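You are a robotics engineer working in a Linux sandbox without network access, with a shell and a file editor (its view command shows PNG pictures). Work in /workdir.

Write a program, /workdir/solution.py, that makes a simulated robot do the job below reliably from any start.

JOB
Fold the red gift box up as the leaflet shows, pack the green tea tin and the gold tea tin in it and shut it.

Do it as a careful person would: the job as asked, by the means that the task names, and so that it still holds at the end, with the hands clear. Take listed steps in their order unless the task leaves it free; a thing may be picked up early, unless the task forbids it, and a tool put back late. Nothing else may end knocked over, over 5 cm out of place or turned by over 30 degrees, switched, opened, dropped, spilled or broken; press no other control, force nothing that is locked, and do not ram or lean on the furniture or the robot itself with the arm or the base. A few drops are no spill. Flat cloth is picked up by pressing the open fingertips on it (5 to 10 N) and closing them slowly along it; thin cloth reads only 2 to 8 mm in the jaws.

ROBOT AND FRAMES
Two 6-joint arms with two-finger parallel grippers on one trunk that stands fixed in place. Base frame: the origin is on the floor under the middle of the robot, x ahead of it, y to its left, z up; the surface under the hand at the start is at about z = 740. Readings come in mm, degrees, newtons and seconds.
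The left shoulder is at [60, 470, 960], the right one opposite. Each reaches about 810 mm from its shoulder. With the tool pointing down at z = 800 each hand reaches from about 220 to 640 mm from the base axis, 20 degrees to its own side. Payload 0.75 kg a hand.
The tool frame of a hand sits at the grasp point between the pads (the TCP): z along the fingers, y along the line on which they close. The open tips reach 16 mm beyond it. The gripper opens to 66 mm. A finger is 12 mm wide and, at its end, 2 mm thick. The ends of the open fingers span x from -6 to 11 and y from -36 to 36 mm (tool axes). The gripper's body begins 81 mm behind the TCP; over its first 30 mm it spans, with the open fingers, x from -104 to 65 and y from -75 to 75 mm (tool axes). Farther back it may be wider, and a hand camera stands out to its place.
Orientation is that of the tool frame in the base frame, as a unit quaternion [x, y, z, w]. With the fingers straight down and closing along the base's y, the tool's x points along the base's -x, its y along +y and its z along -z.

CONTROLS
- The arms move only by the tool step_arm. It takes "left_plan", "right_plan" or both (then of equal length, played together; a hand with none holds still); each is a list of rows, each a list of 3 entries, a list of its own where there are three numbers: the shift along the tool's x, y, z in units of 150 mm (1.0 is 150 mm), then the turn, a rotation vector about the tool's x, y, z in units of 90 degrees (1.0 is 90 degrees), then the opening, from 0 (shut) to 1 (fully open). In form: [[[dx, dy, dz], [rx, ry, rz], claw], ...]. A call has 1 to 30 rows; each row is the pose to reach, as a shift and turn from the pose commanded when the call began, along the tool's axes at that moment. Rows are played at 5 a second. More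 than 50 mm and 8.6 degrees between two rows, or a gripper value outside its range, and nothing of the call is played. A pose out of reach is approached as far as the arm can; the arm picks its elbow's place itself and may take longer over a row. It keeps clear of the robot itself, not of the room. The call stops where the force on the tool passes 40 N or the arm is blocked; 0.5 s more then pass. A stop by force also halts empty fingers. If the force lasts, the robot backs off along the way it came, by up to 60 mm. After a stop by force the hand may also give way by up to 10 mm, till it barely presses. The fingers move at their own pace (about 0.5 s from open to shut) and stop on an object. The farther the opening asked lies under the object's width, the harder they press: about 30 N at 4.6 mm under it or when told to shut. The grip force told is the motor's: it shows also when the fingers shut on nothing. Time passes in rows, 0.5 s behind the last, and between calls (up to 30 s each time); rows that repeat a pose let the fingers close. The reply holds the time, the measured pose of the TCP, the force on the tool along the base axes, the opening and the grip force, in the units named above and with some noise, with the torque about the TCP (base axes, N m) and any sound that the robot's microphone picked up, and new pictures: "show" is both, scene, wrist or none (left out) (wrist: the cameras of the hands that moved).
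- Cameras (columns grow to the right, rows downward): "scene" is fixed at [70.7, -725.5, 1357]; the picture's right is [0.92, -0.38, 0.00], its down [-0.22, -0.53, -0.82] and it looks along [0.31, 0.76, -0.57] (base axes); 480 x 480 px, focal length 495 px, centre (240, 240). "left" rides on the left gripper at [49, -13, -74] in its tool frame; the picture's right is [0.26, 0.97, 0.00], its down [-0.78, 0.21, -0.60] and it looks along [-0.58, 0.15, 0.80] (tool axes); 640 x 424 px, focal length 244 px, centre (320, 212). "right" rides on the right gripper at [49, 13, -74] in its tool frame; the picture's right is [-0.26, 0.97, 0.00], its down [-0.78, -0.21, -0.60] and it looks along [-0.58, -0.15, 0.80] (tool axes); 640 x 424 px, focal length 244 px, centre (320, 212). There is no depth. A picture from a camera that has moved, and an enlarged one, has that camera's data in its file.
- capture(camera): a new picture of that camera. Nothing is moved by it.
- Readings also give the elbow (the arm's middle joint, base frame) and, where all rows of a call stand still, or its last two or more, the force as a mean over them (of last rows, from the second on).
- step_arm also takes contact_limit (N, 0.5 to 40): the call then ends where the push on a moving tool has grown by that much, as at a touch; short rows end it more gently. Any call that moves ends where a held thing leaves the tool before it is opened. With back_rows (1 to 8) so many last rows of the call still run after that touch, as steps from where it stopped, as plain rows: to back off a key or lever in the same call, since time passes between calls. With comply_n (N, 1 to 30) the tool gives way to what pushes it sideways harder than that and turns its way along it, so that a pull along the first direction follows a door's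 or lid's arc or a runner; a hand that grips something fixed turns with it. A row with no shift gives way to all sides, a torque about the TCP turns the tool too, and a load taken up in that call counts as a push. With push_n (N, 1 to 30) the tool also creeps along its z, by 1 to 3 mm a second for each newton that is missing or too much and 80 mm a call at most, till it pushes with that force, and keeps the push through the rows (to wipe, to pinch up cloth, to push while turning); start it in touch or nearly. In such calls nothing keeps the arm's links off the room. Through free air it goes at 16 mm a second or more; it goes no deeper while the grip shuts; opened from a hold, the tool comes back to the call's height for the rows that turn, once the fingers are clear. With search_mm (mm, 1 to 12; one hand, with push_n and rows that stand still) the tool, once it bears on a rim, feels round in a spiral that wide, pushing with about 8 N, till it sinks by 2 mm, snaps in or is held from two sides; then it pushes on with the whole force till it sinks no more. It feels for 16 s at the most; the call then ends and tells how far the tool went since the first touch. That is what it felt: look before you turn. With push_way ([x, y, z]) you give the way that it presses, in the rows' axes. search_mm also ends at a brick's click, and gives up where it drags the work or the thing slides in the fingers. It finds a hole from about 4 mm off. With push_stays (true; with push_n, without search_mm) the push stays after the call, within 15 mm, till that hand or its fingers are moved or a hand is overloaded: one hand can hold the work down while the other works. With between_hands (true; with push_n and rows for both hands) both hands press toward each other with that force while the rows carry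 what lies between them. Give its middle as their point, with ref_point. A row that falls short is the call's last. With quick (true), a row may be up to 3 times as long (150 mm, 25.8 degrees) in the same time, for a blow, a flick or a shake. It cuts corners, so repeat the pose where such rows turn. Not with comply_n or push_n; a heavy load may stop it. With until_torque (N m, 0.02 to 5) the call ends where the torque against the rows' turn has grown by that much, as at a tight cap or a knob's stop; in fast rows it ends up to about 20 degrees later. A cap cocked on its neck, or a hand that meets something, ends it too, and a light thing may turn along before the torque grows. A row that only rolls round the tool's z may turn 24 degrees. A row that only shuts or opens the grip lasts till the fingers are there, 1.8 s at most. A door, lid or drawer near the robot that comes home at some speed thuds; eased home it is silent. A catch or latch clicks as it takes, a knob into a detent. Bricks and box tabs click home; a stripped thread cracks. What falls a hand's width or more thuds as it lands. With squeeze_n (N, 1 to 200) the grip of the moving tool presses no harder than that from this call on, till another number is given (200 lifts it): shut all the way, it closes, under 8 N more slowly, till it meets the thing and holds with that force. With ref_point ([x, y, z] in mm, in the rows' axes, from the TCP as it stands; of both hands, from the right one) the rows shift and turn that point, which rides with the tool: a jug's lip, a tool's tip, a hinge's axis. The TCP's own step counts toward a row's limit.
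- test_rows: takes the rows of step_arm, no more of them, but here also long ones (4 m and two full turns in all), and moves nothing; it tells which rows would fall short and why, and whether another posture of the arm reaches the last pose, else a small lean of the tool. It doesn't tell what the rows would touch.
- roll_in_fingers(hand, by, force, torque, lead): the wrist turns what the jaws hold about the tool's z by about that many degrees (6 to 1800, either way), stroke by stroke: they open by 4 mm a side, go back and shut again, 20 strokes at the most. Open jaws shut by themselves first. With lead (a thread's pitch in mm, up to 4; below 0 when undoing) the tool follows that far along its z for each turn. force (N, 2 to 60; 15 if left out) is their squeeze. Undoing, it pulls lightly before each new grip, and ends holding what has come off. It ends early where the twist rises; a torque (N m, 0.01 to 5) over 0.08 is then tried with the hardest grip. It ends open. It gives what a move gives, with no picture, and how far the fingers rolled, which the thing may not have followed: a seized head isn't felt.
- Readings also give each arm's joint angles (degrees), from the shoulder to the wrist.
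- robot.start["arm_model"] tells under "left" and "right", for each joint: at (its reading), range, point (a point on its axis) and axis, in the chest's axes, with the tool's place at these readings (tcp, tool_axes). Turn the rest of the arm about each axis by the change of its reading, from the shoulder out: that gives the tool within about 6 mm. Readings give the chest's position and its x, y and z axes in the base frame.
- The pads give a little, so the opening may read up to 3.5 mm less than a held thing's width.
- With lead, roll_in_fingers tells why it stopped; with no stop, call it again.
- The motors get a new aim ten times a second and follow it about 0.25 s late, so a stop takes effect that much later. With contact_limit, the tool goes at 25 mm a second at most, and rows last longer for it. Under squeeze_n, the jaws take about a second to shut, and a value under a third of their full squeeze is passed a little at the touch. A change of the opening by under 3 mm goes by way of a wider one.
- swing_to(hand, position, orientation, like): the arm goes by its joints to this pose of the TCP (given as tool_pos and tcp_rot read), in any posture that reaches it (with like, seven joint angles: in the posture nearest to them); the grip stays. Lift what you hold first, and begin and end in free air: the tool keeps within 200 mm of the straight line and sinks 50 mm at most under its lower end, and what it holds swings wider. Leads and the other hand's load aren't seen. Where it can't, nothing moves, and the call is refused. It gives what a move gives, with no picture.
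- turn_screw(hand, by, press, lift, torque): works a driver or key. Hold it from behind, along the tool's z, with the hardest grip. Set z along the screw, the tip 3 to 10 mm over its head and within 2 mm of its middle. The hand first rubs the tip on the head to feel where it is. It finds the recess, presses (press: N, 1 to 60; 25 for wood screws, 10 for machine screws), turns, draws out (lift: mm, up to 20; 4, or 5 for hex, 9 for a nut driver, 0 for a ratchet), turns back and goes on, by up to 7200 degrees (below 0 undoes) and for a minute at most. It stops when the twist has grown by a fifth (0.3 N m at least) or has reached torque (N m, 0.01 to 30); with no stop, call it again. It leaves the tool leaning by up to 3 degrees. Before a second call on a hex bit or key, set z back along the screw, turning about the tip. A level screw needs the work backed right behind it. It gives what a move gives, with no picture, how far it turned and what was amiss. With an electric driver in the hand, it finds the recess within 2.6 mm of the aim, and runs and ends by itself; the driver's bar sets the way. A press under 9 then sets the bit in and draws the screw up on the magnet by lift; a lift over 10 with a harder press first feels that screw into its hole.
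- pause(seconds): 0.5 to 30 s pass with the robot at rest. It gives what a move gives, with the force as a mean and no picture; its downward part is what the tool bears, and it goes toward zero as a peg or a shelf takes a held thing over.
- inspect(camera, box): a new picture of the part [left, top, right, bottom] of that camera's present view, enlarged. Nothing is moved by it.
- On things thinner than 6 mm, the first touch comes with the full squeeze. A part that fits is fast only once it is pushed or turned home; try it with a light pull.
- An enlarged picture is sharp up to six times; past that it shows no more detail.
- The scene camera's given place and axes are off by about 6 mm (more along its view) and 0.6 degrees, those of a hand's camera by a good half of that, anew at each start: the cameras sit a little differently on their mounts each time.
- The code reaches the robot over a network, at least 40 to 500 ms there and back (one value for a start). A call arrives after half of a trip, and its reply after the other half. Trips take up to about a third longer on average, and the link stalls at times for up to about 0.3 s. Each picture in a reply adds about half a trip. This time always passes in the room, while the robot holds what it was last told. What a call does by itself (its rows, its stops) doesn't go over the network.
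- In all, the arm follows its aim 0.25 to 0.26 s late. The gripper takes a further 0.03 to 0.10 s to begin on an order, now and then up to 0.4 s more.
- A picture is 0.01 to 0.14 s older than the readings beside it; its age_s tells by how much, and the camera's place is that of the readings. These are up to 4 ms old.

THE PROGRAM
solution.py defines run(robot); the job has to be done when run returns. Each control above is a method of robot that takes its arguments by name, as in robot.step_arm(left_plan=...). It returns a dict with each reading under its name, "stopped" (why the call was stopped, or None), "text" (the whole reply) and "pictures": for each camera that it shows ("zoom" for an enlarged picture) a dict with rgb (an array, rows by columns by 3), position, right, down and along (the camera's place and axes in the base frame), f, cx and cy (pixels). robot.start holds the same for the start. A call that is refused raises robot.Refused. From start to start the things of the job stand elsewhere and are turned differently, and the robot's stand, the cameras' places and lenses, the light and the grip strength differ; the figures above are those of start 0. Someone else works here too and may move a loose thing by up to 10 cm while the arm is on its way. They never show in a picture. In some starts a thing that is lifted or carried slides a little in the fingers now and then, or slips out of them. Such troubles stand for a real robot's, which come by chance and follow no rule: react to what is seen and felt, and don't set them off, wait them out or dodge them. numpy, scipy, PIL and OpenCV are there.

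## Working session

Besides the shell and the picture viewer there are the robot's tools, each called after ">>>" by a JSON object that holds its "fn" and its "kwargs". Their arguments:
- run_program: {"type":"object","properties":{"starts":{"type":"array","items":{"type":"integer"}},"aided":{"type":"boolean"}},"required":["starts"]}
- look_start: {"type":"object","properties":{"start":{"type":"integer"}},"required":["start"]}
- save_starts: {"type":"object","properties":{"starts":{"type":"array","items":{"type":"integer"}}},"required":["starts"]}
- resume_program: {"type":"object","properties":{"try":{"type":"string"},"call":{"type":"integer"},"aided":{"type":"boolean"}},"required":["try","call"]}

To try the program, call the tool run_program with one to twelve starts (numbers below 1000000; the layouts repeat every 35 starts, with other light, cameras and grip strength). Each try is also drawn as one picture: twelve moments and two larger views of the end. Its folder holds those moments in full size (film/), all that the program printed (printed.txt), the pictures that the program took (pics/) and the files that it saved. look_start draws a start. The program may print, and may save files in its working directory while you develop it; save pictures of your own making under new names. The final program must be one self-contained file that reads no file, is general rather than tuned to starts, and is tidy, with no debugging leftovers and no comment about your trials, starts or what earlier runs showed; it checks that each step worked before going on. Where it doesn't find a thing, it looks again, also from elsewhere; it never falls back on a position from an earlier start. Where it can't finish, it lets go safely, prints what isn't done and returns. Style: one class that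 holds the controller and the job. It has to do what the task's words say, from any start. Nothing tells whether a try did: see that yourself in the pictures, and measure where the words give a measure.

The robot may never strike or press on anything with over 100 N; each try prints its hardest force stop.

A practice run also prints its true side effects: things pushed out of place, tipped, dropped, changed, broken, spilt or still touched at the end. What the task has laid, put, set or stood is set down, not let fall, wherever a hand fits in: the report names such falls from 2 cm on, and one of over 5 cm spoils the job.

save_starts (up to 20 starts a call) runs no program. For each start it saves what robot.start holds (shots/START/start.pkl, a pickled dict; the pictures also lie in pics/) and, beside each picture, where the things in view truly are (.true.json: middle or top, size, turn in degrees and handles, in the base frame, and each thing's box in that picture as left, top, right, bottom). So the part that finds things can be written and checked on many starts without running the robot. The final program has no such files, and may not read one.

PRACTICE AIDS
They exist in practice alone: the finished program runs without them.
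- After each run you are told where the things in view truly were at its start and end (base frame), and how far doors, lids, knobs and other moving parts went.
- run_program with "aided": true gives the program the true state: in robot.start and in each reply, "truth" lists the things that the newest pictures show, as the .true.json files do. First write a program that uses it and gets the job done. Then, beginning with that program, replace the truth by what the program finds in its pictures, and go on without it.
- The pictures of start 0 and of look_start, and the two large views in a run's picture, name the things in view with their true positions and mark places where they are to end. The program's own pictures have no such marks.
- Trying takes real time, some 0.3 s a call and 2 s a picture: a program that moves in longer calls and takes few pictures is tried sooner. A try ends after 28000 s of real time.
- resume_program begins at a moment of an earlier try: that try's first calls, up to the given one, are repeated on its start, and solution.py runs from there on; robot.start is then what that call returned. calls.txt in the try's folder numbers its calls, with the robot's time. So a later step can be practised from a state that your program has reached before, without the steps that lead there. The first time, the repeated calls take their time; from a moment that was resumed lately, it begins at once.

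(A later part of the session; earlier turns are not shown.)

```bash
cd /workdir; cat src/a_head.py src/b_arm.py
```

```text
"""Folds a die-cut gift box, packs two tea tins in it and shuts it.

Lengths are in mm, angles in degrees, forces in N. The box frame has its origin on the table
under the middle of the box's floor, x toward a side wall and y toward the lid.
"""
from types import SimpleNamespace

import cv2
import numpy as np
from scipy.spatial.transform import Rotation

HANDS = ("left", "right")
SIDE_OF = {"left": 1, "right": -1}
TABLE = 740.0
UP = np.array([0.0, 0.0, 1.0])

# The hand, in tool axes; the right one is the mirror image of the left one.
OPENING = 66.0
TIP = np.array([3.6, 0.0, 16.0])
CAMERA_AT = np.array([48.6, -13.0, -73.8])
CAMERA_AXES = np.array([[0.2562, -0.7758, -0.5766], [0.9666, 0.2054, 0.1530], [-0.0003, -0.5965, 0.8026]])
FINGER_EDGES = [((9.5, 8.0, 7.5), (8.4, 0.4, 15.6)), ((8.4, 0.0, 16.0), (-1.2, 0.0, 16.0)),
                ((-1.2, 0.0, 16.0), (-4.2, 0.0, -4.0))]
JOINT_STIFFNESS = np.array([2.5, 5.0, 5.5, 0.8, 1.5, 0.5])  # N m per degree


def mirror_x(outline):
    return [(-x, y) for x, y in outline[::-1]]


def mirror_y(outline):
    return [(x, -y) for x, y in outline[::-1]]


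def both_halves(outline):
    return outline + mirror_x(outline)


# The flat blank. Each panel: its parent, a point on its crease, the crease's axis, its outline.
CARD = 2.8
SIDE = [(86.5, -78.2), (139.7, -78.2), (139.7, 78.2), (86.5, 78.2)]
EAR = [(89.5, 78.2), (138.1, 78.2), (138.1, 119.3), (127, 138), (89.5, 138)]
WING = [(82.2, 140), (96, 146), (111.3, 163), (126.6, 190), (126.6, 265), (82.2, 281)]
PANELS = {
    "floor": (None, None, None, both_halves([(86.5, -81.6), (86.5, 81.6)])),
    "side+": ("floor", (86.5, 0), (0, -1), SIDE),
    "side-": ("floor", (-86.5, 0), (0, 1), mirror_x(SIDE)),
    "front ear+": ("side+", (0, -78.2), (-1, 0), mirror_y(EAR)),
    "front ear-": ("side-", (0, -78.2), (-1, 0), mirror_x(mirror_y(EAR))),
    "back ear+": ("side+", (0, 78.2), (1, 0), EAR),
    "back ear-": ("side-", (0, 78.2), (1, 0), mirror_x(EAR)),
    "front": ("floor", (0, -81.6), (-1, 0), both_halves([(87, -134.7), (87, -81.6)])),
    "top": ("front", (0, -134.7), (-1, 0), both_halves([(84, -141.4), (84, -134.7)])),
    "inner": ("top", (0, -141.4), (-1, 0), both_halves(
        [(31, -193.3), (33, -196.3), (63, -196.3), (65, -193.3), (82.8, -193.3), (82.8, -141.4)])),
    "back": ("floor", (0, 81.6), (1, 0), both_halves([(86.5, 81.6), (86.5, 134.7)])),
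    "lid": ("back", (0, 134.7), (1, 0), both_halves([(82.2, 134.7), (82.2, 287.7)])),
    "wing+": ("lid", (82.2, 0), (0, -1), WING),
    "wing-": ("lid", (-82.2, 0), (0, 1), mirror_x(WING)),
    "flap": ("lid", (0, 287.7), (1, 0), both_halves([(76.7, 287.7), (65.7, 332.7)])),
}
NAMES = list(PANELS)
CREASES = NAMES[1:]

# Places in the estimated state: per arm six joint offsets and its camera's shift and turn,
# the scene camera's shift and turn, the box's x, y and yaw, and the angles of the creases.
SLOT = {"left": slice(0, 12), "right": slice(12, 24), "scene": slice(24, 30), "box": slice(30, 33)}
SLOT.update({name: 33 + k for k, name in enumerate(CREASES)})
STATE_SIZE = 33 + len(CREASES)


class Failure(Exception):
    """A step of the job could not be done."""


def vec(*values):
    return np.array(values, float)


def norm(v):
    return float(np.linalg.norm(v))


def unit(v):
    return np.asarray(v, float) / norm(v)


def turn(degrees):
    """Rotation matrix of a rotation vector in degrees."""
    return Rotation.from_rotvec(np.radians(degrees)).as_matrix()


def turn_of(matrix):
    return np.degrees(Rotation.from_matrix(matrix).as_rotvec())


def wrap(degrees):
    return (degrees + 180) % 360 - 180


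def heading(v):
    return float(np.degrees(np.arctan2(v[1], v[0])))


def attitude(azimuth, tilt=0.0, roll=0.0):
    """Tool axes with the fingers leaning by tilt toward azimuth; at roll 0 the camera is underneath."""
    return turn(azimuth * UP) @ turn([0, -tilt, 0]) @ np.diag([-1.0, 1, -1]) @ turn(-roll * UP)


def project(camera, points):
    """Pixels and depths of points."""
    local = (points - camera.at) @ camera.axes
    return camera.centre + camera.f * local[..., :2] / np.maximum(local[..., 2:], 1), local[..., 2]


def sample(image, pixels):
    pixels = np.clip(np.atleast_3d(pixels.T).T, -9, 9000).astype(np.float32)
    return cv2.remap(image, pixels[..., 0], pixels[..., 1], cv2.INTER_LINEAR,
                     borderMode=cv2.BORDER_CONSTANT, borderValue=np.nan)


class GiftBoxJob:
    """The controller of both arms, the estimate of the scene, and the steps of the job."""

    def __init__(self, robot):
        self.robot = robot
        self.arms = {hand: self.make_arm(hand, robot.start) for hand in HANDS}
        self.state = np.zeros(STATE_SIZE)
        per_arm = [1.2, 1, 1, 4, 1.5, 3, 4, 4, 4, 0.4, 0.4, 0.4]
        self.covariance = np.diag(np.square(per_arm * 2 + [6, 6, 6, 0.5, 0.5, 0.5] + [50, 50, 10] + [0.2] * 14))
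        self.note(robot.start)
        for arm in self.arms.values():
            arm.commanded = arm.read_pose
            arm.q = arm.read_q.copy()
        self.outline = self.outline_samples()

    # ------------------------------------------------------------------ arms

    @staticmethod
    def make_arm(hand, start):
        model, moving = start["arm_model"][hand], [0, 1, 3, 4, 5, 6]
        chest, axes = np.array(start["chest position"]), np.array(start["chest axes"], float).T
        joint_axes = np.array(model["axis"])[moving] @ axes.T
        return SimpleNamespace(
            hand=hand, moving=moving, at=np.array(model["at"])[moving], range=np.array(model["range"])[moving],
            points=np.array(model["point"])[moving] @ axes.T + chest,
            axes=joint_axes / np.linalg.norm(joint_axes, axis=1)[:, None],
            tcp=axes @ model["tcp"] + chest,
            tool=Rotation.from_matrix(axes @ np.array(model["tool_axes"]).T).as_matrix(),
            sense=np.zeros(6), grip=1.0, push=np.zeros(3), in_step=True)

    @staticmethod
    def forward(arm, q):
        """The tool's position and axes, the Jacobian (per radian) and a point on each joint."""
        turns = turn(arm.axes * (q - arm.at)[:, None])
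        axes, shift, lines, points = np.eye(3), np.zeros(3), np.zeros((6, 3)), np.zeros((6, 3))
        for j in range(6):
            lines[j], points[j] = axes @ arm.axes[j], axes @ arm.points[j] + shift
            axes = axes @ turns[j]
            shift = points[j] - axes @ arm.points[j]
        at = axes @ arm.tcp + shift
        return at, axes @ arm.tool, np.vstack([np.cross(lines, at - points).T, lines.T]), points

    def inverse(self, arm, at, axes, q):
        """Joint angles near q for a pose, and by how much they miss it."""
        q = np.array(q, float)
        for _ in range(25):
            got, got_axes, jacobian, _ = self.forward(arm, q)
            miss = np.r_[at - got, 200 * np.radians(turn_of(axes @ got_axes.T))]
            if norm(miss) < 0.05:
                break
            jacobian[3:] *= 200
            step = np.degrees(np.linalg.solve(jacobian.T @ jacobian + 9 * np.eye(6), jacobian.T @ miss))
            q += step * min(1, 20 / (np.abs(step).max() + 1e-9))
        return q, norm(miss)

    def note(self, reply):
        for hand, arm in self.arms.items():
            if hand + "_tool_pos" in reply:
                arm.read_pose = (vec(*reply[hand + "_tool_pos"]),
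                                 Rotation.from_quat(reply[hand + "_tcp_rot"]).as_matrix())
                angles = np.array(reply[hand + "_joint angles"])[arm.moving]
                arm.read_q = np.clip(self.inverse(arm, *arm.read_pose, angles)[0], angles - 0.15, angles + 0.15)
                arm.width = reply[hand + "_grip_width"]

    def offsets(self, hand):
        return self.state[SLOT[hand]][:6]

    def pose(self, hand):
        """Where the tool truly is."""
        return self.forward(self.arms[hand], self.arms[hand].read_q + self.offsets(hand))[:2]

    def aim(self, hand):
        """Where the tool was last meant to be."""
        return self.forward(self.arms[hand], self.arms[hand].q + self.offsets(hand))[:2]

    def point(self, hand, ref=TIP):
        at, axes = self.pose(hand)
        return at + axes @ ref

    def lead(self, arm, q, sense, push):
        """How far the command must lead the joints to overcome their friction and to push."""
        _, _, jacobian, points = self.forward(arm, q)
        rising = vec(0.14, 0.7, 0.4, 0, 0.05, 0)
        falling = vec(-0.14, -0.1 - 0.0032 * norm((points[4] - points[1])[:2]), -0.2, 0, -0.2, 0)
        return (rising + falling + (rising - falling) * sense) / 2 + jacobian[:3].T @ push / 1000 / JOINT_STIFFNESS

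    def line(self, hand, to=None, axes=None, ref=TIP, grip=None, push=None, speed=30.0, start=None, rows=1):
        """Rows that take the tool's point ref straight to a place while the tool turns to axes."""
        arm = self.arms[hand]
        at0, axes0, grip0, push0 = start or (*self.aim(hand), arm.grip, arm.push)
        begin = at0 + axes0 @ ref
        way = np.zeros(3) if to is None else to - begin
        spin = np.zeros(3) if axes is None else turn_of(axes0.T @ axes)
        more = np.zeros(3) if push is None else push - push0
        count = max(rows, int(np.ceil(max(norm(way) / speed, norm(spin) / min(7.0, 0.7 * speed)))))
        path = []
        for part in np.arange(1, count + 1) / count:
            now = axes0 @ turn(spin * part)
            path.append((begin + way * part - now @ ref, now, grip0 if grip is None else grip, push0 + more * part))
        return path

    def route(self, hand, *legs):
        """Rows through several legs, each given as the arguments of line."""
        path = []
        for leg in legs:
            path += self.line(hand, start=path[-1] if path else None, **leg)
        return path

    def go(self, hand, to=None, axes=None, free=False, **leg):
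        return self.play({hand: self.line(hand, to, axes, **leg)}, free)

    def joint_path(self, hand, path, q=None):
        """Joint readings along a path of true poses, or None where the arm cannot follow it."""
        arm, offsets, joints = self.arms[hand], self.offsets(hand), []
        q = arm.q if q is None else q
        for at, axes, *_ in path:
            q, miss = self.inverse(arm, at, axes, q + offsets)
            q -= offsets
            if miss > 1 or q[2] < 27 or np.any(q < arm.range[:, 0] + 2) or np.any(q > arm.range[:, 1] - 2):
                return None
            joints.append(q)
        return joints

    def play(self, paths, free=False):
        """Plays paths of true poses. After a free one, the readings correct the tracked command."""
        count, commands = max(len(path) for path in paths.values()), {}
        plans = {hand: self.joint_path(hand, path) for hand, path in paths.items()}
        for hand, joints in plans.items():
            if joints is None:
                raise Failure(f"the {hand} arm does not reach")
        for hand, path in paths.items():
            arm, commands[hand] = self.arms[hand], []
            for q, (_, _, grip, push) in zip(plans[hand], path):
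                arm.sense = np.clip(arm.sense + (q - arm.q) / 0.12, -1, 1)
                arm.q, arm.grip, arm.push = q, grip, push
                commands[hand].append((*self.forward(arm, q + self.lead(arm, q, arm.sense, push))[:2], grip))
            commands[hand] += commands[hand][-1:] * (count - len(path))
        done = self.send(commands)
        for hand in paths:
            arm = self.arms[hand]
            if not done:
                arm.q, arm.push, arm.commanded, arm.in_step = arm.read_q.copy(), np.zeros(3), arm.read_pose, False
            elif free:
                at, axes = self.forward(arm, arm.read_q + self.lead(arm, arm.read_q, arm.sense, arm.push))[:2]
                gain, (old_at, old_axes) = 0.3 if arm.in_step else 1.0, arm.commanded
                arm.commanded = (old_at + gain * (at - old_at), old_axes @ turn(gain * turn_of(old_axes.T @ axes)))
                arm.in_step = True
        return done

    def send(self, commands):
        """Cuts commanded poses into rows and calls; tells whether all were played."""
        rows, last = {hand: [] for hand in commands}, {hand: self.arms[hand].commanded for hand in commands}
        for poses in zip(*commands.values()):
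            steps = [(pose[0] - last[hand][0], turn_of(last[hand][1].T @ pose[1])) for hand, pose in zip(rows, poses)]
            parts = int(max(max(norm(shift) / 48, norm(spin) / 8.4) for shift, spin in steps)) + 1
            for hand, pose, (shift, spin) in zip(rows, poses, steps):
                at, axes = last[hand]
                rows[hand] += [(at + shift * k / parts, axes @ turn(spin * k / parts), pose[2])
                               for k in range(1, parts + 1)]
                last[hand] = pose[:2]
        while any(rows.values()):
            count, plans = 30, {}
            for hand, left_over in rows.items():
                axes = self.arms[hand].commanded[1]
                turned = [norm(turn_of(axes.T @ row[1])) > 160 for row in left_over]
                count = min(count, turned.index(True) if any(turned) else len(turned))
            for hand in rows:
                (at, axes), batch, rows[hand] = self.arms[hand].commanded, rows[hand][:count], rows[hand][count:]
                plans[hand + "_plan"] = [[(axes.T @ (to - at) / 150).tolist(), (turn_of(axes.T @ now) / 90).tolist(),
                                          float(grip)] for to, now, grip in batch]
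                self.arms[hand].commanded = batch[-1][:2]
            reply = self.robot.step_arm(**plans)
            self.note(reply)
            if reply["stopped"] or "out of reach" in reply["text"]:
                return False
        return True
```

```bash
cd /workdir; cat src/c_see.py src/d_fold.py
```

```text
    # ------------------------------------------------------------------ seeing the box

    def box_frames(self, state=None):
        """For each panel the rotation and shift from the flat blank (z = 0 in mid card) to the base frame."""
        state = self.state if state is None else state
        x, y, yaw = state[SLOT["box"]]
        frames = {"floor": (turn(yaw * UP), vec(x, y, TABLE + CARD / 2))}
        for name in CREASES:
            parent, pivot, axis, _ = PANELS[name]
            (axes, at), pivot, fold = frames[parent], vec(*pivot, 0), turn(state[SLOT[name]] * vec(*axis, 0))
            frames[name] = (axes @ fold, at + axes @ (pivot - fold @ pivot))
        return frames

    def on_box(self, x, y, z=0.0):
        """A point of the box frame in the base frame."""
        box = self.state[SLOT["box"]]
        return turn(box[2] * UP) @ vec(x, y, z) + vec(box[0], box[1], TABLE)

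    def in_box(self, point):
        return turn(-self.state[SLOT["box"]][2] * UP) @ (point - self.on_box(0, 0))

    def along_box(self, x, y, z=0.0):
        return self.on_box(x, y, z) - self.on_box(0, 0)

    def angle(self, name):
        return self.state[SLOT[name]]

    def loosen(self, shift=0.0, yaw=0.0, **_):
        self.covariance[SLOT["box"], SLOT["box"]] += np.diag(np.square([shift, shift, yaw]))

    def expect(self, name, angle, spread):
        """Forgets what was known of a crease."""
        slot = SLOT[name]
        self.state[slot] = angle
        self.covariance[slot, :] = self.covariance[:, slot] = 0
        self.covariance[slot, slot] = spread ** 2

    @staticmethod
    def outline_samples():
        """Points along the panels' edges, on both faces: panel numbers, places and directions."""
        rows = []
        for number, name in enumerate(NAMES):
            corners = np.array(PANELS[name][3], float)
            for a, b in zip(corners, np.roll(corners, -1, 0)):
                count = int(norm(b - a) / 4.5)
                rows += [(number, *(a + (b - a) * (k + 0.5) / count), z, *unit(b - a), 0)
                         for k in range(count) for z in (-CARD / 2, CARD / 2)]
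        rows = np.array(rows)
        return SimpleNamespace(panel=rows[:, 0].astype(int), at=rows[:, 1:4], along=rows[:, 4:7])

    def outline_points(self, frames, chosen=slice(None)):
        panel = self.outline.panel[chosen]
        axes, at = (np.array([frames[name][k] for name in NAMES])[panel] for k in (0, 1))
        return (np.einsum("nij,nj->ni", axes, self.outline.at[chosen]) + at,
                np.einsum("nij,nj->ni", axes, self.outline.along[chosen]))

    def make_view(self, name, picture):
        rgb = cv2.GaussianBlur(picture["rgb"].astype(np.float32), (0, 0), 0.7)
        bright = rgb.max(2)
        view = SimpleNamespace(name=name, picture=picture, rgb=rgb, bright=bright, slack=np.zeros(6),
                               red=(rgb[..., 0] - rgb[..., 1:].max(2)) / (bright + 12))
        if name in HANDS:
            view.q, view.width = self.arms[name].read_q.copy(), self.arms[name].width
        return view

    def take(self, name):
        reply = self.robot.capture(camera=name)
        self.note(reply)
        return self.make_view(name, reply["pictures"][name])

    def camera(self, view, state=None):
        """The camera of a view; slack is what this one picture's place differs by from the model's."""
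        own, picture = (self.state if state is None else state)[SLOT[view.name]], view.picture
        if view.name in HANDS:
            tool_at, tool_axes = self.forward(self.arms[view.name], view.q + own[:6])[:2]
            flip = SIDE_OF[view.name]
            at = tool_at + tool_axes @ (CAMERA_AT * [1, flip, 1] + own[6:9])
            axes = tool_axes @ turn(own[9:]) @ (CAMERA_AXES * np.outer([1, flip, 1], [flip, 1, 1]))
        else:
            at = picture["position"] + own[:3]
            axes = turn(own[3:]) @ np.array([picture["right"], picture["down"], picture["along"]]).T
        return SimpleNamespace(at=at + view.slack[:3], axes=turn(view.slack[3:]) @ axes, f=picture["f"],
                               centre=vec(picture["cx"], picture["cy"]) - 0.5)

    @staticmethod
    def silhouette(camera, frames, shape):
        """The box's mask at twice the picture's size."""
        mask = np.zeros((2 * shape[0], 2 * shape[1]), np.uint8)
        for name, (axes, at) in frames.items():
            for z in (-CARD / 2, 0, CARD / 2):
                corners = np.array([(x, y, z) for x, y in PANELS[name][3]]) @ axes.T + at
                depth, kept = (corners - camera.at) @ camera.axes[:, 2] - 8, []
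                for k in range(len(corners)):
                    if depth[k - 1] * depth[k] < 0:
                        kept.append(corners[k] + (corners[k - 1] - corners[k]) * depth[k] / (depth[k] - depth[k - 1]))
                    if depth[k] > 0:
                        kept.append(corners[k])
                if len(kept) > 2:
                    pixels = 2 * project(camera, np.array(kept))[0] + 0.5
                    cv2.fillPoly(mask, [np.round(8 * pixels).astype(np.int32)], 1, shift=3)
        return mask

    def match_outline(self, view, camera, frames, reach):
        """Samples on the box's silhouette, the edges found near them in the picture, and their normals."""
        points, along = self.outline_points(frames)
        pixels, depth = project(camera, points)
        tangent = project(camera, points + along)[0] - pixels
        normal = tangent[:, ::-1] * [1, -1] / (np.linalg.norm(tangent, axis=1)[:, None] + 1e-9)
        size = np.array(view.red.shape[::-1])
        mask = self.silhouette(camera, frames, view.red.shape)

        def covered(distance):
            spot = np.clip(np.round(2 * (pixels + normal * distance) + 0.5).astype(int), 0, 2 * size - 1)
            return mask[spot[:, 1], spot[:, 0]] > 0

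        ahead, behind = (covered(s) | covered(2.5 * s) | covered(4 * s) for s in (1, -1))
        seen = (depth > 20) & np.all((pixels > 3) & (pixels < size - 4), axis=1)
        chosen = np.flatnonzero(seen & ((~ahead & covered(-1)) | (~behind & covered(1))))
        normal[ahead] *= -1
        if not len(chosen):
            return chosen, np.zeros((0, 2)), np.zeros((0, 2))
        steps = np.arange(-reach - 3, reach + 3.01, 0.5)
        ray = pixels[chosen, None] + normal[chosen, None] * steps[:, None]
        red, bright = sample(view.red, ray), sample(view.bright, ray)
        level = 0.45 * (red[:, :-10] + red[:, 10:])
        edge = ((red[:, :-10] > 0.36) & (red[:, 10:] < 0.25) & (bright[:, 10:] > 0.55 * bright[:, :-10])
                & (red[:, 4:-6] >= level) & (red[:, 5:-5] < level))
        found = edge.any(1)
        rows, k = np.flatnonzero(found), np.where(edge, np.abs(steps[5:-5]), 1e9).argmin(1)[found]
        before, after = red[rows, k + 4], red[rows, k + 5]
        distance = steps[k + 4] + 0.5 * (before - level[rows, k]) / (before - after)
        chosen = chosen[found]
        return chosen, pixels[chosen] + normal[chosen] * distance[:, None], normal[chosen]

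    def linearise(self, view, state, frames, reach):
        """Pixel misses of a view and their derivatives by the state and by the view's slack."""
        camera = self.camera(view, state)
        chosen, edges, normal = self.match_outline(view, camera, frames, reach)
        points = self.outline_points(frames, chosen)[0]
        pixels, depth = project(camera, points)
        local = np.c_[normal * camera.f, -np.sum(normal * (pixels - camera.centre), 1)] / depth[:, None]
        by_point = local @ camera.axes.T
        by_camera = -np.c_[by_point, np.radians(np.cross(points - camera.at, by_point))]
        by_state = np.zeros((len(chosen), STATE_SIZE))
        for slot in range(STATE_SIZE)[SLOT[view.name]]:
            moved = self.camera(view, state + 0.01 * (np.arange(STATE_SIZE) == slot))
            by_state[:, slot] = by_camera @ np.r_[moved.at - camera.at, turn_of(moved.axes @ camera.axes.T)] / 0.01
        by_state[:, SLOT["box"]] = np.c_[by_point[:, :2],
                                         np.radians(np.cross(points - frames["floor"][1], by_point)[:, 2])]
        for number, name in enumerate(NAMES):
            own = self.outline.panel[chosen] == number
            while name != "floor" and own.any():
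                (parent, pivot, axis, _), (axes, at) = PANELS[name], frames[name]
                lever = np.cross(points[own] - axes @ vec(*pivot, 0) - at, by_point[own])
                by_state[own, SLOT[name]] = np.radians(lever @ axes @ vec(*axis, 0))
                name = parent
        return np.sum((pixels - edges) * normal, 1), by_state, by_camera

    def fit(self, views, reaches=(16, 12, 8, 5, 3, 3), guess=None):
        """Refines the state by the box's outline in some views; gives state, covariance and matches."""
        state = (self.state if guess is None else guess).copy()
        size = STATE_SIZE + 6 * len(views)
        prior = np.zeros((size, size))
        prior[:STATE_SIZE, :STATE_SIZE] = np.linalg.inv(self.covariance)
        slack = [[1.2] * 3 + [0.25] * 3 if view.name in HANDS else [0.3] * 3 + [0.02] * 3 for view in views]
        prior[STATE_SIZE:, STATE_SIZE:] = np.diag(np.ravel(slack) ** -2.0)
        for view in views:
            view.slack = np.zeros(6)
        for reach in reaches:
            frames, misses, slopes = self.box_frames(state), [], []
            for k, view in enumerate(views):
                miss, by_state, by_slack = self.linearise(view, state, frames, reach)
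                slope = np.zeros((len(miss), size))
                slope[:, :STATE_SIZE], slope[:, STATE_SIZE + 6 * k:STATE_SIZE + 6 * k + 6] = by_state, by_slack
                view.matches = int(np.sum(np.abs(miss) < 1.5))
                misses.append(miss)
                slopes.append(slope)
            miss, slope, step = np.concatenate(misses), np.vstack(slopes), np.zeros(size)
            strayed = np.concatenate([state - self.state] + [view.slack for view in views])
            for _ in range(4):
                weight = 1 / (1 + ((miss + slope @ step) / (reach / 3)) ** 2) / (1 + reach / 3) ** 2
                information = prior + slope.T @ (slope * weight[:, None])
                step = -np.linalg.solve(information, prior @ strayed + slope.T @ (weight * miss))
            state += step[:STATE_SIZE]
            for k, view in enumerate(views):
                view.slack = view.slack + step[STATE_SIZE + 6 * k:][:6]
        return state, np.linalg.inv(information)[:STATE_SIZE, :STATE_SIZE], sum(view.matches for view in views)

    def agreement(self, views, state):
        """How many more red pixels than other ones the box covers; the dark robot does not count."""
        frames, score = self.box_frames(state), 0
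        for view in views:
            mask = self.silhouette(self.camera(view, state), frames, view.red.shape)[::2, ::2] > 0
            score += np.sum(view.red[mask] > 0.3) - np.sum((view.red[mask] < 0.2) & (view.bright[mask] > 70))
        return score

    def update(self, views, tries=1, reaches=(16, 12, 8, 5, 3, 3)):
        """Takes views into the estimate, from the best of several first guesses."""
        random, best = np.random.default_rng(0), None
        for k in range(tries):
            guess = random.multivariate_normal(self.state, self.covariance) if k else self.state
            state, covariance, matches = self.fit(views, reaches, guess)
            score = self.agreement(views, state) if tries > 1 else 0
            if best is None or score > best[0]:
                best = (score, state, covariance, matches, [(view.slack, view.matches) for view in views])
        _, self.state, self.covariance, matches, per_view = best
        for view, (slack, count) in zip(views, per_view):
            view.slack, view.matches = slack, count
        return matches

    def calibrate_mount(self, view):
        """Finds how a hand's camera sits, from the edges of the open fingers' tips."""
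        slots = np.arange(STATE_SIZE)[SLOT[view.name]][6:]
        at, axes = self.forward(self.arms[view.name], view.q + self.offsets(view.name))[:2]
        points, along = [], []
        for side in (1, -1):
            for a, b in np.array(FINGER_EDGES):
                for part in np.linspace(0.2, 0.8, 8):
                    points.append(at + axes @ ((a + part * (b - a) + [0, view.width / 2, 0]) * [1, side, 1]))
                    along.append(axes @ (unit(b - a) * [1, side, 1]))
        points, along, light = np.array(points), np.array(along), np.log(view.bright + 10)

        def seen_with(mount):
            state = self.state.copy()
            state[slots] = mount
            return project(self.camera(view, state), points)[0], project(self.camera(view, state), points + along)[0]

        mount = self.state[slots].copy()
        pixels, ahead = seen_with(mount)
        normal = (ahead - pixels)[:, ::-1] * [1, -1] / np.linalg.norm(ahead - pixels, axis=1)[:, None]
        shifts = np.mgrid[-36:37, -36:37].reshape(2, -1).T
        edges = np.zeros_like(pixels)
        for half in (slice(0, 24), slice(24, 48)):
            normal[half] *= np.sign(np.sum(normal[half] * (pixels[half] - pixels[half].mean(0)), 1))[:, None]
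            spots = pixels[half] + shifts[:, None]
            contrast = sample(light, spots + 2.5 * normal[half]) - sample(light, spots - 2.5 * normal[half])
            edges[half] = spots[np.nansum(np.minimum(contrast, 0.7), 1).argmax()]
        steps = np.arange(-5, 5.01, 0.25)
        rise = np.diff(sample(view.bright, edges[:, None] + normal[:, None] * steps[:, None]))
        rise = np.maximum(rise - 0.5 * rise.max(1, keepdims=True), 0) + 1e-9
        edges += normal * (rise @ (steps[1:] - 0.125) / rise.sum(1))[:, None]
        prior = np.linalg.inv(self.covariance[np.ix_(slots, slots)])
        for scale in (10, 3, 1, 1):
            misses = np.array([np.sum((seen_with(mount + 0.01 * nudge)[0] - edges) * normal, 1)
                               for nudge in np.eye(7, 6, -1)])
            miss, slope = misses[0], (misses[1:] - misses[0]).T / 0.01
            weight = 0.25 / (1 + (miss / scale) ** 2)
            information = prior + slope.T @ (slope * weight[:, None])
            mount -= np.linalg.solve(information, prior @ (mount - self.state[slots]) + slope.T @ (weight * miss))
        if np.mean(np.abs(miss) < 1.2) < 0.75:
            return False
        self.state[slots], self.covariance[np.ix_(slots, slots)] = mount, np.linalg.inv(information)
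        return True

    def find_blank(self, views):
        """A first place for the flat blank: the one that best covers what is red on the table."""
        cell, total, weight = 6.0, 0, 0
        xs, ys = np.meshgrid(np.arange(60, 860, cell), np.arange(-620, 620, cell))
        for view in views:
            pixels, depth = project(self.camera(view), np.stack([xs, ys, 0 * xs + TABLE], -1))
            red, bright = sample(view.red, pixels), sample(view.bright, pixels)
            known = ((depth > 0) & ((red > 0.3) | (bright > 70))) * (1.0 if view.name == "scene" else 0.3)
            total, weight = total + known * np.where(red > 0.3, 1.0, -1.0), weight + known
        evidence, best = np.pad(total / np.maximum(weight, 1), 60).astype(np.float32), (-1e9,)
        for yaw in range(0, 360, 3):
            shape = np.zeros((121, 121), np.float32)
            for *_, corners in PANELS.values():
                spots = np.array(corners) @ turn(yaw * UP)[:2, :2].T / cell + 60
                cv2.fillPoly(shape, [np.round(spots * 8).astype(np.int32)], 1, shift=3)
            shape = 1.7 * shape - 0.7 * cv2.dilate(shape, np.ones((7, 7)))
            _, score, _, (column, row) = cv2.minMaxLoc(cv2.matchTemplate(evidence, shape, cv2.TM_CCORR))
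            best = max(best, (score, xs[row, column], ys[row, column], yaw))
        self.state[SLOT["box"]] = best[1:]
        return best[0] * cell ** 2

    # ------------------------------------------------------------------ folding

    def on_panel(self, name, x, y, z=-CARD / 2, **angles):
        """A point of a panel, given on the flat blank, with that panel's crease at an angle."""
        state = self.state.copy()
        for key, angle in angles.items():
            state[SLOT[name if key == "angle" else key]] = angle
        axes, at = self.box_frames(state)[name]
        return at + axes @ vec(x, y, z)

    def stance(self, camera_side, lean_x=0.0, lean_y=0.0):
        """Tool axes with the fingers leaning toward the box's x and y, and the camera to a side."""
        fingers = unit(self.along_box(np.tan(np.radians(lean_x)), np.tan(np.radians(lean_y)), -1))
        closing = unit(np.cross(fingers, self.along_box(*camera_side)))
        return np.c_[np.cross(closing, fingers), closing, fingers]

    def leaning(self, hand, lean, lean_x=0.0):
        """Closing across the box, coming in from the hand's own end, with the camera on top."""
        inward = 1 if hand == self.front_hand else -1
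        return self.stance((0, inward), lean_x, inward * lean)

    @staticmethod
    def fingertip(axes, toward=None, width=OPENING):
        """The lowest point of the tip of the finger that lies toward a direction, or of the shut fingers."""
        y = 0 if toward is None else np.sign(axes[:, 1] @ toward) * width / 2
        return TIP + vec(-4.9 * np.clip(axes[2, 0] * 10, -1, 1), y, 1)

    def hold(self, hand, x, y, lean=35, force=18.0):
        axes = self.leaning(hand, lean)
        tip = self.fingertip(axes)
        self.play({hand: self.route(hand, dict(to=self.on_box(x, y, 70), axes=axes, ref=tip, grip=0, rows=3),
                                    dict(to=self.on_box(x, y, 10), ref=tip, speed=15))}, True)
        self.play({hand: self.route(hand, dict(to=self.on_box(x, y, CARD), ref=tip, speed=4),
                                    dict(push=-force * UP, rows=3))})

    def work(self, hand, tip, legs):
        """Plays legs of one hand's fingertip; the other hand, which holds the card down, takes up their push."""
        path, other = self.route(hand, *[dict(leg, ref=tip) for leg in legs]), HANDS[1 - HANDS.index(hand)]
        pose, arm = self.aim(other), self.arms[other]
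        self.play({hand: path, other: [(*pose, arm.grip, vec(*-push[:2], arm.push[2])) for *_, push in path]})

    def pry(self, hand, edge, hinge, tip, to=38, force=9.0, curl=0.0):
        """Raises a flat panel by the friction of a finger that presses on its edge."""
        out, radius = unit(edge - hinge), norm(edge - hinge)
        legs = [dict(to=edge + 4 * out + 8 * UP, speed=12), dict(to=edge + 4 * out, speed=4, push=-3 * UP),
                dict(to=edge, push=-force * out - 3 * UP, rows=5)]
        for angle in np.radians(np.linspace(4, to, 8)):
            radial = out * np.cos(angle) + UP * np.sin(angle)
            legs.append(dict(to=hinge + (radius - curl * angle ** 2) * radial, speed=4, push=UP - force * radial))
        legs.append(dict(to=edge + 9 * out + radius * np.sin(angle) * UP, speed=10, push=0 * UP))
        self.work(hand, tip, legs)

    def swing(self, hand, edge, hinge, tip, start, to, depth=9.0):
        """Folds a raised panel over with the inner face of a finger."""
        out, radius, legs = unit(edge - hinge), norm(edge - hinge), []
        for angle in np.linspace(start, to, int((to - start) / 12) + 2):
            radial = out * np.cos(np.radians(angle)) + UP * np.sin(np.radians(angle))
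            outside = np.cross(radial, np.cross(out, UP))
            spot = hinge + CARD / 2 * (UP + outside) + radius * radial - depth * (UP if angle < 90 else radial)
            spot[2] = max(spot[2], TABLE + 1.5)
            if not legs:
                legs.append(dict(to=spot + 7 * out, speed=10))
            legs.append(dict(to=spot, speed=7, rows=1 + (len(legs) == 1),
                             push=-5 * radial * np.clip((85 - angle) / 25, 0, 1) - outside * np.clip(angle / 35, 1, 6)))
        self.work(hand, tip, legs)

    def fold_ear(self, hand, side, end, to=166):
        """Swings an ear in with low pushes, which leave the side standing: first one finger, then the other."""
        sign, lean = "+" if side > 0 else "-", 35 if side == self.far else 27
        name, out = ("front" if end < 0 else "back") + " ear" + sign, self.along_box(side, 0)

        def spot(angle, radius=46, height=10):
            return self.on_panel(name, side * (86.5 + height), end * (78.2 + radius), angle=angle)

        axes = self.leaning(hand, lean, -side * max(94 - self.angle("side" + sign), 5))
        tip, start = self.fingertip(axes, out, 50), self.angle(name)
        self.play({hand: self.route(hand, dict(to=spot(start, height=70) + 8 * out, axes=axes, ref=tip, grip=50 / 66),
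                                    dict(to=spot(start) + 8 * out, ref=tip, speed=12))}, True)
        legs = [dict(to=spot(angle), speed=7) for angle in np.linspace(start, 122, 10)]
        legs += [dict(to=spot(angle, radius), speed=10) for angle, radius in ((90, 46), (60, 50), (35, 58))]
        axes = self.leaning(hand, lean)
        path = self.route(hand, *[dict(leg, ref=tip) for leg in legs])
        tip = self.fingertip(axes, -out)
        legs = [dict(to=spot(45, 58), axes=axes, grip=1, speed=10, rows=4)]
        legs += [dict(to=spot(angle, 42), speed=7) for angle in np.linspace(65, to, 9)]
        legs += [dict(rows=8)]
        legs += [dict(to=spot(angle, 42), speed=10) for angle in np.linspace(to, 65, 6)[1:]]
        legs += [dict(to=spot(65, 42, 70), speed=15)]
        for leg in legs:
            path += self.line(hand, start=path[-1], ref=tip, **leg)
        self.play({hand: path})
        self.expect(name, 90, 8)

    def roll_point(self, front, bend, radius=38.0):
        """A point on the outside of the inner wall, with the front wall up and the wall bent over by so much."""
        return self.on_panel("inner", 0, -141.4 - radius, front=front, top=bend / 2, inner=bend / 2)
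```

```bash
cd /workdir; for f in t/dev.py t/build.py t/dry.py t/hand.py t/x7.py t/x9.py t/x10.py t/o.sh t/w.py t/lib.py; do echo "#### $f"; cat $f; done
```

```text
#### t/dev.py

# ---- development aids
import pickle, base64, zlib, time
np.set_printoptions(precision=1, suppress=True, linewidth=200)
NAME={'right side':'side+','left side':'side-','right front ear':'front ear+','left front ear':'front ear-','right back ear':'back ear+','left back ear':'back ear-','front wall':'front','wall top':'top','inner wall':'inner','back wall':'back','lid':'lid','right lid wing':'wing+','left lid wing':'wing-','lid flap':'flap'}
SHORT={n:''.join(w[0] for w in n.split())+n[-1] if n[-1] in '+-' else n for n in CREASES}
def truth_of(r):
    T={x['name'].replace('red gift box ',''):x for x in r.get('truth') or []};b=T.get('red gift box')
    return (b['centre'][:2]+[b['yaw'],b['tilt']] if b else None),{NAME[k]:v['now'] for k,v in T.items() if k in NAME},T
class Spy:
    def __init__(s,robot,n=0):
        s.r=robot;s.start=robot.start;s.n=n;s.log=[];s.Refused=robot.Refused;s.job=None;s.out=open('out.txt','w');s.snaps={}
    def p(s,*a): print(f'[{s.n}]',*a,file=s.out,flush=True)
    def __getattr__(s,name):
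        def f(**k):
            r=getattr(s.r,name)(**k);s.n+=1;s.last=r
            for c,p in r.get('pictures',{}).items(): s.log.append((s.n,c,p,r.get('truth'),{h:(a.read_q.copy(),a.width) for h,a in s.job.arms.items()} if s.job else None))
            for l in r['text'].split('\n'):
                if name=='step_arm' and not l.startswith(('left_','right_','chest','clock','left joints','right joints','truth')): s.p('  >',l[:220])
            if r.get('truth') and r.get('pictures'):
                b,a,_=truth_of(r);s.p('   T',b,' '.join(f'{SHORT[n]}={a[n]:.0f}' for n in CREASES if n in a and abs(a[n])>.6))
            return r
        return f
    def snap(s,tag=''):
        s.snaps[s.n]=pickle.dumps({k:v for k,v in s.job.__dict__.items() if k not in('robot','outline')});s.p('SNAP',tag)
    def close(s): pickle.dump((s.start,s.log,s.snaps),open('log.pkl','wb'))
def est(j): j.robot.p('   E',j.state[SLOT['box']],' '.join(f'{SHORT[n]}={j.angle(n):.0f}' for n in CREASES if abs(j.angle(n))>.6))
def where(j,h,ref=TIP,tag=''):
    at,ax=j.aim(h);j.robot.p(tag,h,'box',j.in_box(j.point(h,ref)),'aim',j.in_box(at+ax@ref),'q',j.arms[h].read_q.round(0),'w',j.arms[h].width)
def begin(robot):
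    spy=Spy(robot,RESUME[0] if RESUME else 0);j=GiftBoxJob.__new__(GiftBoxJob)
    if RESUME: j.__dict__.update(pickle.loads(zlib.decompress(base64.b64decode(RESUME[1]))));j.robot=spy;j.outline=j.outline_samples()
    else: j.__init__(spy)
    spy.job=j;return j
def run(robot):
    j=begin(robot)
    try: experiment(j)
    except Exception:
        import traceback;j.robot.p(traceback.format_exc()[-900:])
    j.robot.snap('end');j.robot.close()
def survey0(j):
    V=[j.make_view(n,p) for n,p in j.robot.start['pictures'].items()];V.sort(key=lambda v:v.name!='scene')
    [j.calibrate_mount(v) for v in V[1:]];j.find_blank(V);j.update(V[:1]);est(j)
    yc=j.on_box(0,65)[1]*.5
    for k,(x,y,z,az,tilt,roll) in enumerate([(350,170,940,-45,10,0),(400,150,860,-65,35,-60),(400,140,860,-30,30,70)]):
        j.play({h:j.line(h,vec(x,s*y+yc,z),attitude(s*az,tilt,s*roll)) for h,s in SIDE_OF.items()},True)
        for h in HANDS:
            v=j.take(h);j.update([v],8 if k==0 else 1,(40,28,18,12,8,5,3,3) if k==0 else (16,12,8,5,3,3));j.robot.p(h,v.matches,v.slack,j.offsets(h))
        est(j)
    j.robot.snap()
def zoom(j,P,size=90):
    cam=j.camera(SimpleNamespace(name='scene',picture=j.robot.scene0 if 0 else j.scene0,slack=np.zeros(6)));u=project(cam,P)[0];u=np.clip(u,size/2,480-size/2)
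    j.robot.inspect(camera='scene',box=[int(u[0]-size/2),int(u[1]-size/2),int(u[0]+size/2),int(u[1]+size/2)])
def finger(side,w=66): return TIP+[0,side*w/2,0]
def lean(j,out,along,ramp,flip=1):
    """closing along box direction out; tips toward +y(box) by along..., tips inward by ramp"""
    o=j.along_box(*out);y=o*flip;A=np.c_[np.cross(y,-UP),y,-UP];h=np.cross(UP,o)
    return turn(ramp*h)@turn(along*o)@A
def corner(A,o,w=66):
    c=[vec(x,np.sign(A[:,1]@o)*w/2,17) for x in(-1.3,8.5)];return min(c,key=lambda v:(A@v)[2])
def cheat(j,cam='left'):
    if 'DRY' in globals(): return
    v=j.take(cam)
    for n,a in truth_of(j.robot.last)[1].items(): j.expect(n,a,1.5)
    return v
def roles(j):
    j.far=1 if j.along_box(1,0)[0]>0 else -1
    j.front_hand,j.lid_hand=HANDS if j.along_box(0,1)[1]<0 else HANDS[::-1]
#### t/build.py
# build.py EXPERIMENT [RUN CALL]
import sys,glob,pickle,base64,zlib
src=''.join(open(f).read() for f in sorted(glob.glob('src/[a-y]_*.py')))
res=None
if len(sys.argv)>2:
    snaps=pickle.load(open(glob.glob(f'runs/{sys.argv[2]}*/log.pkl')[0],'rb'))[2];n=int(sys.argv[3]) if len(sys.argv)>3 else max(snaps)
    res=(n,base64.b64encode(zlib.compress(snaps[n])).decode());print('resume',glob.glob(f'runs/{sys.argv[2]}*')[0],n)
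open('solution.py','w').write(src+open('t/dev.py').read()+f'RESUME={res!r}\n'+open(f't/{sys.argv[1]}.py').read())
#### t/dry.py
# dry.py : runs solution.py without the simulator (perfect tracking, no pictures)
import sys
src=open('solution.py').read();exec(src)
class Fake:
    Refused=Exception;start=None
    def __getattr__(s,n): return lambda **k:{'text':'','stopped':None}
def send(s,commands):
    for h in commands: s.arms[h].read_q=s.arms[h].q.copy();s.arms[h].width=66*s.arms[h].grip;s.arms[h].read_pose=s.forward(s.arms[h],s.arms[h].q)[:2]
    ROWS.append(len(next(iter(commands.values()))));return True
ROWS=[];exec(open('t/hand.py').read());play0=GiftBoxJob.play
def play(s,paths,*a,**k):
    import inspect
    worst={};q5=99;el=999
    for n in range(max(map(len,paths.values()))):
        Ps=[]
        for h in HANDS:
            r=paths[h][min(n,len(paths[h])-1)] if h in paths else (*s.aim(h),s.arms[h].grip)
            c,P=clearance(s,h,*r[:3]);Ps.append(P)
            for key,d in c.items(): worst[(h[0],)+key]=min(worst.get((h[0],)+key,99),d)
        from scipy.spatial import cKDTree
        worst['hands',]=min(worst.get(('hands',),99),cKDTree(Ps[0]).query(Ps[1])[0].min()-8)
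    for h in paths:
        Q=s.joint_path(h,paths[h])
        if Q: q5=min(q5,np.abs(np.array(Q)[:,4]).min());el=min(el,np.array(Q)[:,2].min())
    bad={' '.join(k):round(d) for k,d in worst.items() if d<(3 if k[-1]=='finger' else 8)}
    if bad or q5<15 or el<35 or '-v' in sys.argv: print([f'{f.function}:{f.lineno}' for f in inspect.stack()[1:4] if f.function not in('<module>','work','go')],f'q5={q5:.0f} el={el:.0f}',bad)
    return play0(s,paths,*a,**k)
GiftBoxJob.play=play
GiftBoxJob.send=send;GiftBoxJob.take=lambda s,n:SimpleNamespace(name=n,matches=999,slack=0);GiftBoxJob.update=lambda s,*a,**k:999;GiftBoxJob.note=lambda s,r:None
DRY=True
j=begin(Fake());j.robot.p=lambda *a:None
try: experiment(j);print('dry ok',len(ROWS),'calls',sum(ROWS)/5+len(ROWS),'s')
except Exception:
    import traceback;t=traceback.extract_tb(sys.exc_info()[2]);L=src.split('\n');print('DRY FAIL',sys.exc_info()[1]);[print('  ',f.name,L[f.lineno-1].strip()[:150]) for f in t[1:]];sys.exit(1)
#### t/hand.py
def hand_points(width,flip):
    P=[]
    for s in(1,-1):
        for z,x0,x1,y0,y1 in[(17,-1.3,8.5,0,2),(7,-5,11.5,0,6),(-5,-10,15,0,11.5),(-18,-15,19,0,17),(-30,-20,22,0,22),(-42,-24,26,1,24),(-55,-28,30,2,26),(-68,-22,22,4,26)]:
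            P+=[(x,s*(width/2+y),z,0 if z>-20 else 1) for x in np.linspace(x0,x1,4) for y in(y0,y1)]
    for (x0,x1,y0,y1,z0,z1,k) in[(-38,27,-78,78,-105,-80,2),(45,64,-13*flip-8,-13*flip+8,-98,-75,3),(-62,-38,-15,15,-135,-118,4),(-40,40,-35,35,-200,-105,5)]:
        P+=[(x,y,z,k) for x in np.linspace(x0,x1,int((x1-x0)/12)+2) for y in np.linspace(y0,y1,int((y1-y0)/10)+2) for z in np.linspace(z0,z1,3)]
    ring=[(-99,-96),(-106,-99),(-112,-103),(-121,-125),(-78,-144),(-62,-110),(-80,-103)]
    P+=[(x,y,z,4) for x,z in ring for y in np.linspace(-30,30,7)]
    return np.array(P,float)
PART=['tip','finger','rail','cam','stalk','wrist']
def clearance(j,h,at,ax,grip):
    H=hand_points(66*grip,SIDE_OF[h]);P=at+H[:,:3]@ax.T;out={}
    far=H[:,3]>0
    k=np.argmin(np.where(far,P[:,2],1e9));out['table',PART[int(H[k,3])]]=P[k,2]-TABLE
    for n,(A,t) in j.box_frames().items():
        L=(P-t)@A;c=np.array(PANELS[n][3]);lo,hi=c.min(0),c.max(0)
        d=np.linalg.norm(np.c_[np.maximum(np.maximum(lo-L[:,:2],L[:,:2]-hi),0),np.maximum(abs(L[:,2])-1.4,0)],axis=1)
        for part in range(1,6):
            m=H[:,3]==part;out[n,PART[part]]=d[m].min()
    return out,P
#### t/x7.py
def side(j,s):
    h=j.front_hand;Y=-40;name='side'+'+-'[s<0]
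    A=j.leaning(h,42 if s==j.far else 34,-4*s);tip=j.fingertip(A,j.along_box(s,0))
    j.play({h:j.route(h,dict(to=j.point(h)*[1,1,0]+vec(0,0,825)),dict(to=j.on_box(146*s,Y,75),axes=A,ref=tip,grip=1),dict(to=j.on_box(146*s,Y,25),ref=tip))},True)
    j.loosen(3,1);j.update([cheat(j)]);est(j)
    j.pry(h,j.on_box(139.7*s,Y),j.on_box(86.5*s,Y),tip);j.loosen(2,1);j.update([cheat(j)]);est(j)
    tip=j.fingertip(A,j.along_box(s,0),33);j.go(h,j.on_box(149*s,Y,35),ref=tip,grip=.5,rows=2)
    j.swing(h,j.on_box(139.7*s,Y),j.on_box(86.5*s,Y),tip,12,133);cheat(j);where(j,h,tip);j.robot.pause(seconds=8)
    j.work(h,tip,[dict(to=j.on_box(80*s,Y,47),push=0*UP,speed=10),dict(to=j.on_box(104*s,Y,52),speed=10),dict(to=j.on_box(104*s,Y,75))]);cheat(j);j.robot.snap()
def ear(j,s,e,h,gap=12):
    name=('front' if e<0 else 'back')+' ear'+'+-'[s<0];W=50
    A=j.leaning(h,35);o=j.along_box(s,0);tip=j.fingertip(A,o,W);tin=j.fingertip(A,-o,W);mid=j.fingertip(A)
    P=lambda a,r=38:j.on_panel(name,s*(86.5+38),e*(78.2+r),angle=a)
    j.play({h:j.route(h,dict(to=P(0)+8*o+40*UP,axes=A,ref=tip,grip=W/66),dict(to=P(0)+8*o,ref=tip,speed=12))},True)
    inw=j.along_box(0,-e)
    j.play({h:j.route(h,*[dict(to=P(a),ref=tip,speed=6) for a in np.linspace(0,125,10)])});cheat(j);where(j,h,tip)
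    hinge=P(0,0)
    j.play({h:j.route(h,dict(to=P(90),ref=tip,speed=8),dict(to=P(50),ref=tip,speed=8),dict(to=hinge+6*o-38*inw,ref=tip,speed=10))});cheat(j)
    j.play({h:j.route(h,dict(to=hinge+4*o+24*inw,ref=tip,speed=7))});cheat(j)
    j.play({h:j.route(h,dict(to=hinge-gap/2*o+33*inw,ref=mid,speed=7,grip=gap/66,rows=4))});cheat(j);where(j,h,mid)
    j.play({h:j.route(h,dict(to=hinge+4*o-5*inw,ref=tip,speed=7,grip=W/66),dict(to=hinge+4*o-20*inw+35*UP,ref=tip,speed=12))});cheat(j);j.robot.snap()
def experiment(j):
    roles(j);j.hold(j.lid_hand,0,-36,40)
    for s in(j.far,-j.far): side(j,s)
    j.go(j.lid_hand,j.on_box(0,-30,20),push=0*UP,rows=3);j.hold(j.lid_hand,0,20,38);j.robot.snap()
    for s,g in((j.far,14),(-j.far,7)): ear(j,s,-1,j.front_hand,g)
#### t/x9.py
def ear(j,s,e,h,gap=12):
    name=('front' if e<0 else 'back')+' ear'+'+-'[s<0];W=50
    A=j.leaning(h,35,-s*max(90-j.angle('side'+name[-1]),5));o=j.along_box(s,0);tip=j.fingertip(A,o,W);mid=j.fingertip(A)
    P=lambda a,r=48,hh=10:j.on_panel(name,s*(86.5+hh),e*(78.2+r),angle=a)
    j.play({h:j.route(h,dict(to=j.point(h)*[1,1,0]+vec(0,0,815)),dict(to=P(0,48,70)+8*o,axes=A,ref=tip,grip=W/66),dict(to=P(0)+8*o,ref=tip,speed=12))},True)
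    inw=j.along_box(0,-e);o=unit(P(-90,48)-P(0,0));cheat(j,h)
    for a,b in((0,40),(40,80),(80,120)):
        j.play({h:j.route(h,*[dict(to=P(c),ref=tip,speed=6) for c in np.linspace(a,b,4)])});cheat(j,h);where(j,h,tip)
    hinge=P(0,0,22)
    j.play({h:j.route(h,dict(to=P(90),ref=tip,speed=8),dict(to=P(60,52),ref=tip,speed=8),dict(to=P(35,60),ref=tip,speed=8),dict(to=hinge+6*o-50*inw,ref=tip,speed=10))});cheat(j,h)
    j.play({h:j.route(h,dict(to=hinge+6*o+22*inw,ref=tip,speed=7))});cheat(j,h)
    j.play({h:j.route(h,dict(to=hinge-gap/2*o+38*inw,ref=mid,speed=7,grip=gap/66,rows=4))});cheat(j,h);where(j,h,mid)
    j.play({h:j.route(h,dict(to=hinge+6*o+25*inw,ref=tip,speed=7,grip=W/66),dict(to=hinge+6*o-20*inw,ref=tip,speed=9),dict(to=hinge+12*o-25*inw+55*UP,ref=tip,speed=12))});cheat(j,h);j.robot.snap()
def experiment(j):
    roles(j);j.loosen(3,1);j.update([cheat(j)]);est(j)
    for s,g in((j.far,14),(-j.far,7)): ear(j,s,-1,j.front_hand,g)
#### t/x10.py
def off(j,h):
    j.play({h:j.route(h,dict(push=0*UP,rows=2),dict(to=j.point(h)*[1,1,0]+vec(0,0,825),speed=15))})
def experiment(j):
    roles(j);F,L=j.front_hand,j.lid_hand
    off(j,L);j.go(L,j.on_box(0,60,90));j.loosen(5,2);j.update([cheat(j,L)]);est(j)
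    j.hold(F,0,10,22)
    for s in(j.far,-j.far):
        j.fold_ear(L,s,1);cheat(j,L)
    off(j,F);j.go(F,j.on_box(0,-120,90));j.hold(L,0,10,24);j.robot.snap()
    A=j.stance((-j.far,0),0,4);o=j.along_box(0,-1);tip=j.fingertip(A,o)
    j.play({F:j.route(F,dict(to=j.on_box(0,-198,80),axes=A,ref=tip,grip=1),dict(to=j.on_box(0,-198,25),ref=tip))},True)
    j.loosen(3,1);j.update([cheat(j,F)]);est(j)
    j.pry(F,j.on_box(0,-193.3),j.on_box(0,-81.6),tip,40,7,16);cheat(j,F);j.robot.snap()
#### t/o.sh
d=$(ls -d runs/* | tail -1); echo $d; cat $d/out.txt | tail -${1:-60}; date +%H:%M
#### t/w.py
# w.py RUN COLS WIDTH [12l 13s | l | all]
import sys,pickle,glob,cv2;sys.path.insert(0,'t');from mont import mont
L=pickle.load(open(glob.glob(f'runs/{sys.argv[1]}*/log.pkl')[0],'rb'))[1];ims=[]
for n,c,p,*_ in L:
    if {f'{n}{c[0]}',str(n),'all',c[0]}&set(sys.argv[4:]):
        im=p['rgb'].copy();cv2.putText(im,f'{n}{c[0]}',(3,22),0,.8,(0,255,255),2);ims.append(im)
mont(ims,int(sys.argv[2]),w=int(sys.argv[3]) or None)
#### t/lib.py
import glob,sys,json
for f in sorted(glob.glob('src/[a-y]_*.py')): pass
exec(''.join(open(f).read() for f in sorted(glob.glob('src/[a-y]_*.py')))+open('t/dev.py').read())
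sys.path.insert(0,'t');from mont import mont
def offline(s):
    st=pickle.load(open(f'shots/{s}/start.pkl','rb')) if isinstance(s,int) else s
    return GiftBoxJob(SimpleNamespace(start=st,p=print))
def overlay(j,view,state=None):
    im=np.ascontiguousarray(view.picture['rgb']).copy();cam=j.camera(view,state);P,d=project(cam,j.outline_points(j.box_frames(state))[0])
    for p in P[d>10][::2]:
        if abs(p).max()<2000: cv2.circle(im,(int(round(p[0])),int(round(p[1]))),0,(0,255,255),-1)
    return im
def load(run):
    start,log,snaps=pickle.load(open(glob.glob(f'runs/{run}*/log.pkl')[0],'rb'));return start,log,snaps
def job_at(snaps,n):
    j=GiftBoxJob.__new__(GiftBoxJob);j.__dict__.update(pickle.loads(snaps[n]));j.outline=j.outline_samples();j.robot=SimpleNamespace(p=print);return j
```

View /workdir/start0/pics/000_scene.png

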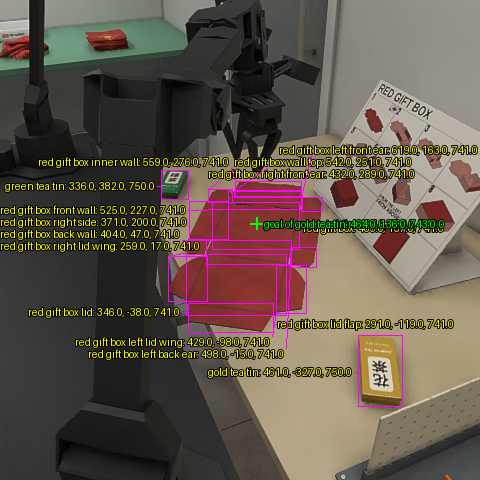

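```bash
cd /workdir; sh t/o.sh 40; ls runs/024_start4 runs/024_start4/film; python3 t/w.py 024 3 520 all
```

```text
runs/024_start4
[70]    T [430.0, 29.0, -180.0, 0] s+=76 s-=73 fe+=92 fe-=89 be+=-1
[70]    E [428.4  28.6 180.1] s+=76 s-=74 fe+=92 fe-=89 be+=-2
[77]    T [433.0, 27.0, -180.0, 0] s+=76 s-=68 fe+=91 fe-=89 be+=-1 be-=88
[82]    T [433.0, 27.0, -180.0, 0] s+=68 s-=68 fe+=91 fe-=89 be+=92 be-=88
[86] SNAP 
[88]    T [434.0, 29.0, -180.0, 0] s+=68 s-=68 fe+=91 fe-=89 be+=92 be-=88
[88]    E [434.4  27.4 179.6] s+=68 s-=68 fe+=91 fe-=89 be+=92 be-=88 top=-1
[91]    T [434.0, 30.0, -180.0, 0] s+=68 s-=68 fe+=91 fe-=89 be+=92 be-=88 front=1 inner=-1
[91] SNAP 
[91] SNAP end
17:49
runs/024_start4:
calls.txt
film
film.png
log.pkl
out.txt
pics
printed.txt
solution.py

runs/024_start4/film:
00_81s.png
01_86s.png
02_100s.png
03_105s.png
04_111s.png
05_120s.png
06_136s.png
07_145s.png
08_156s.png
09_166s.png
10_189s.png
11_198s.png
```

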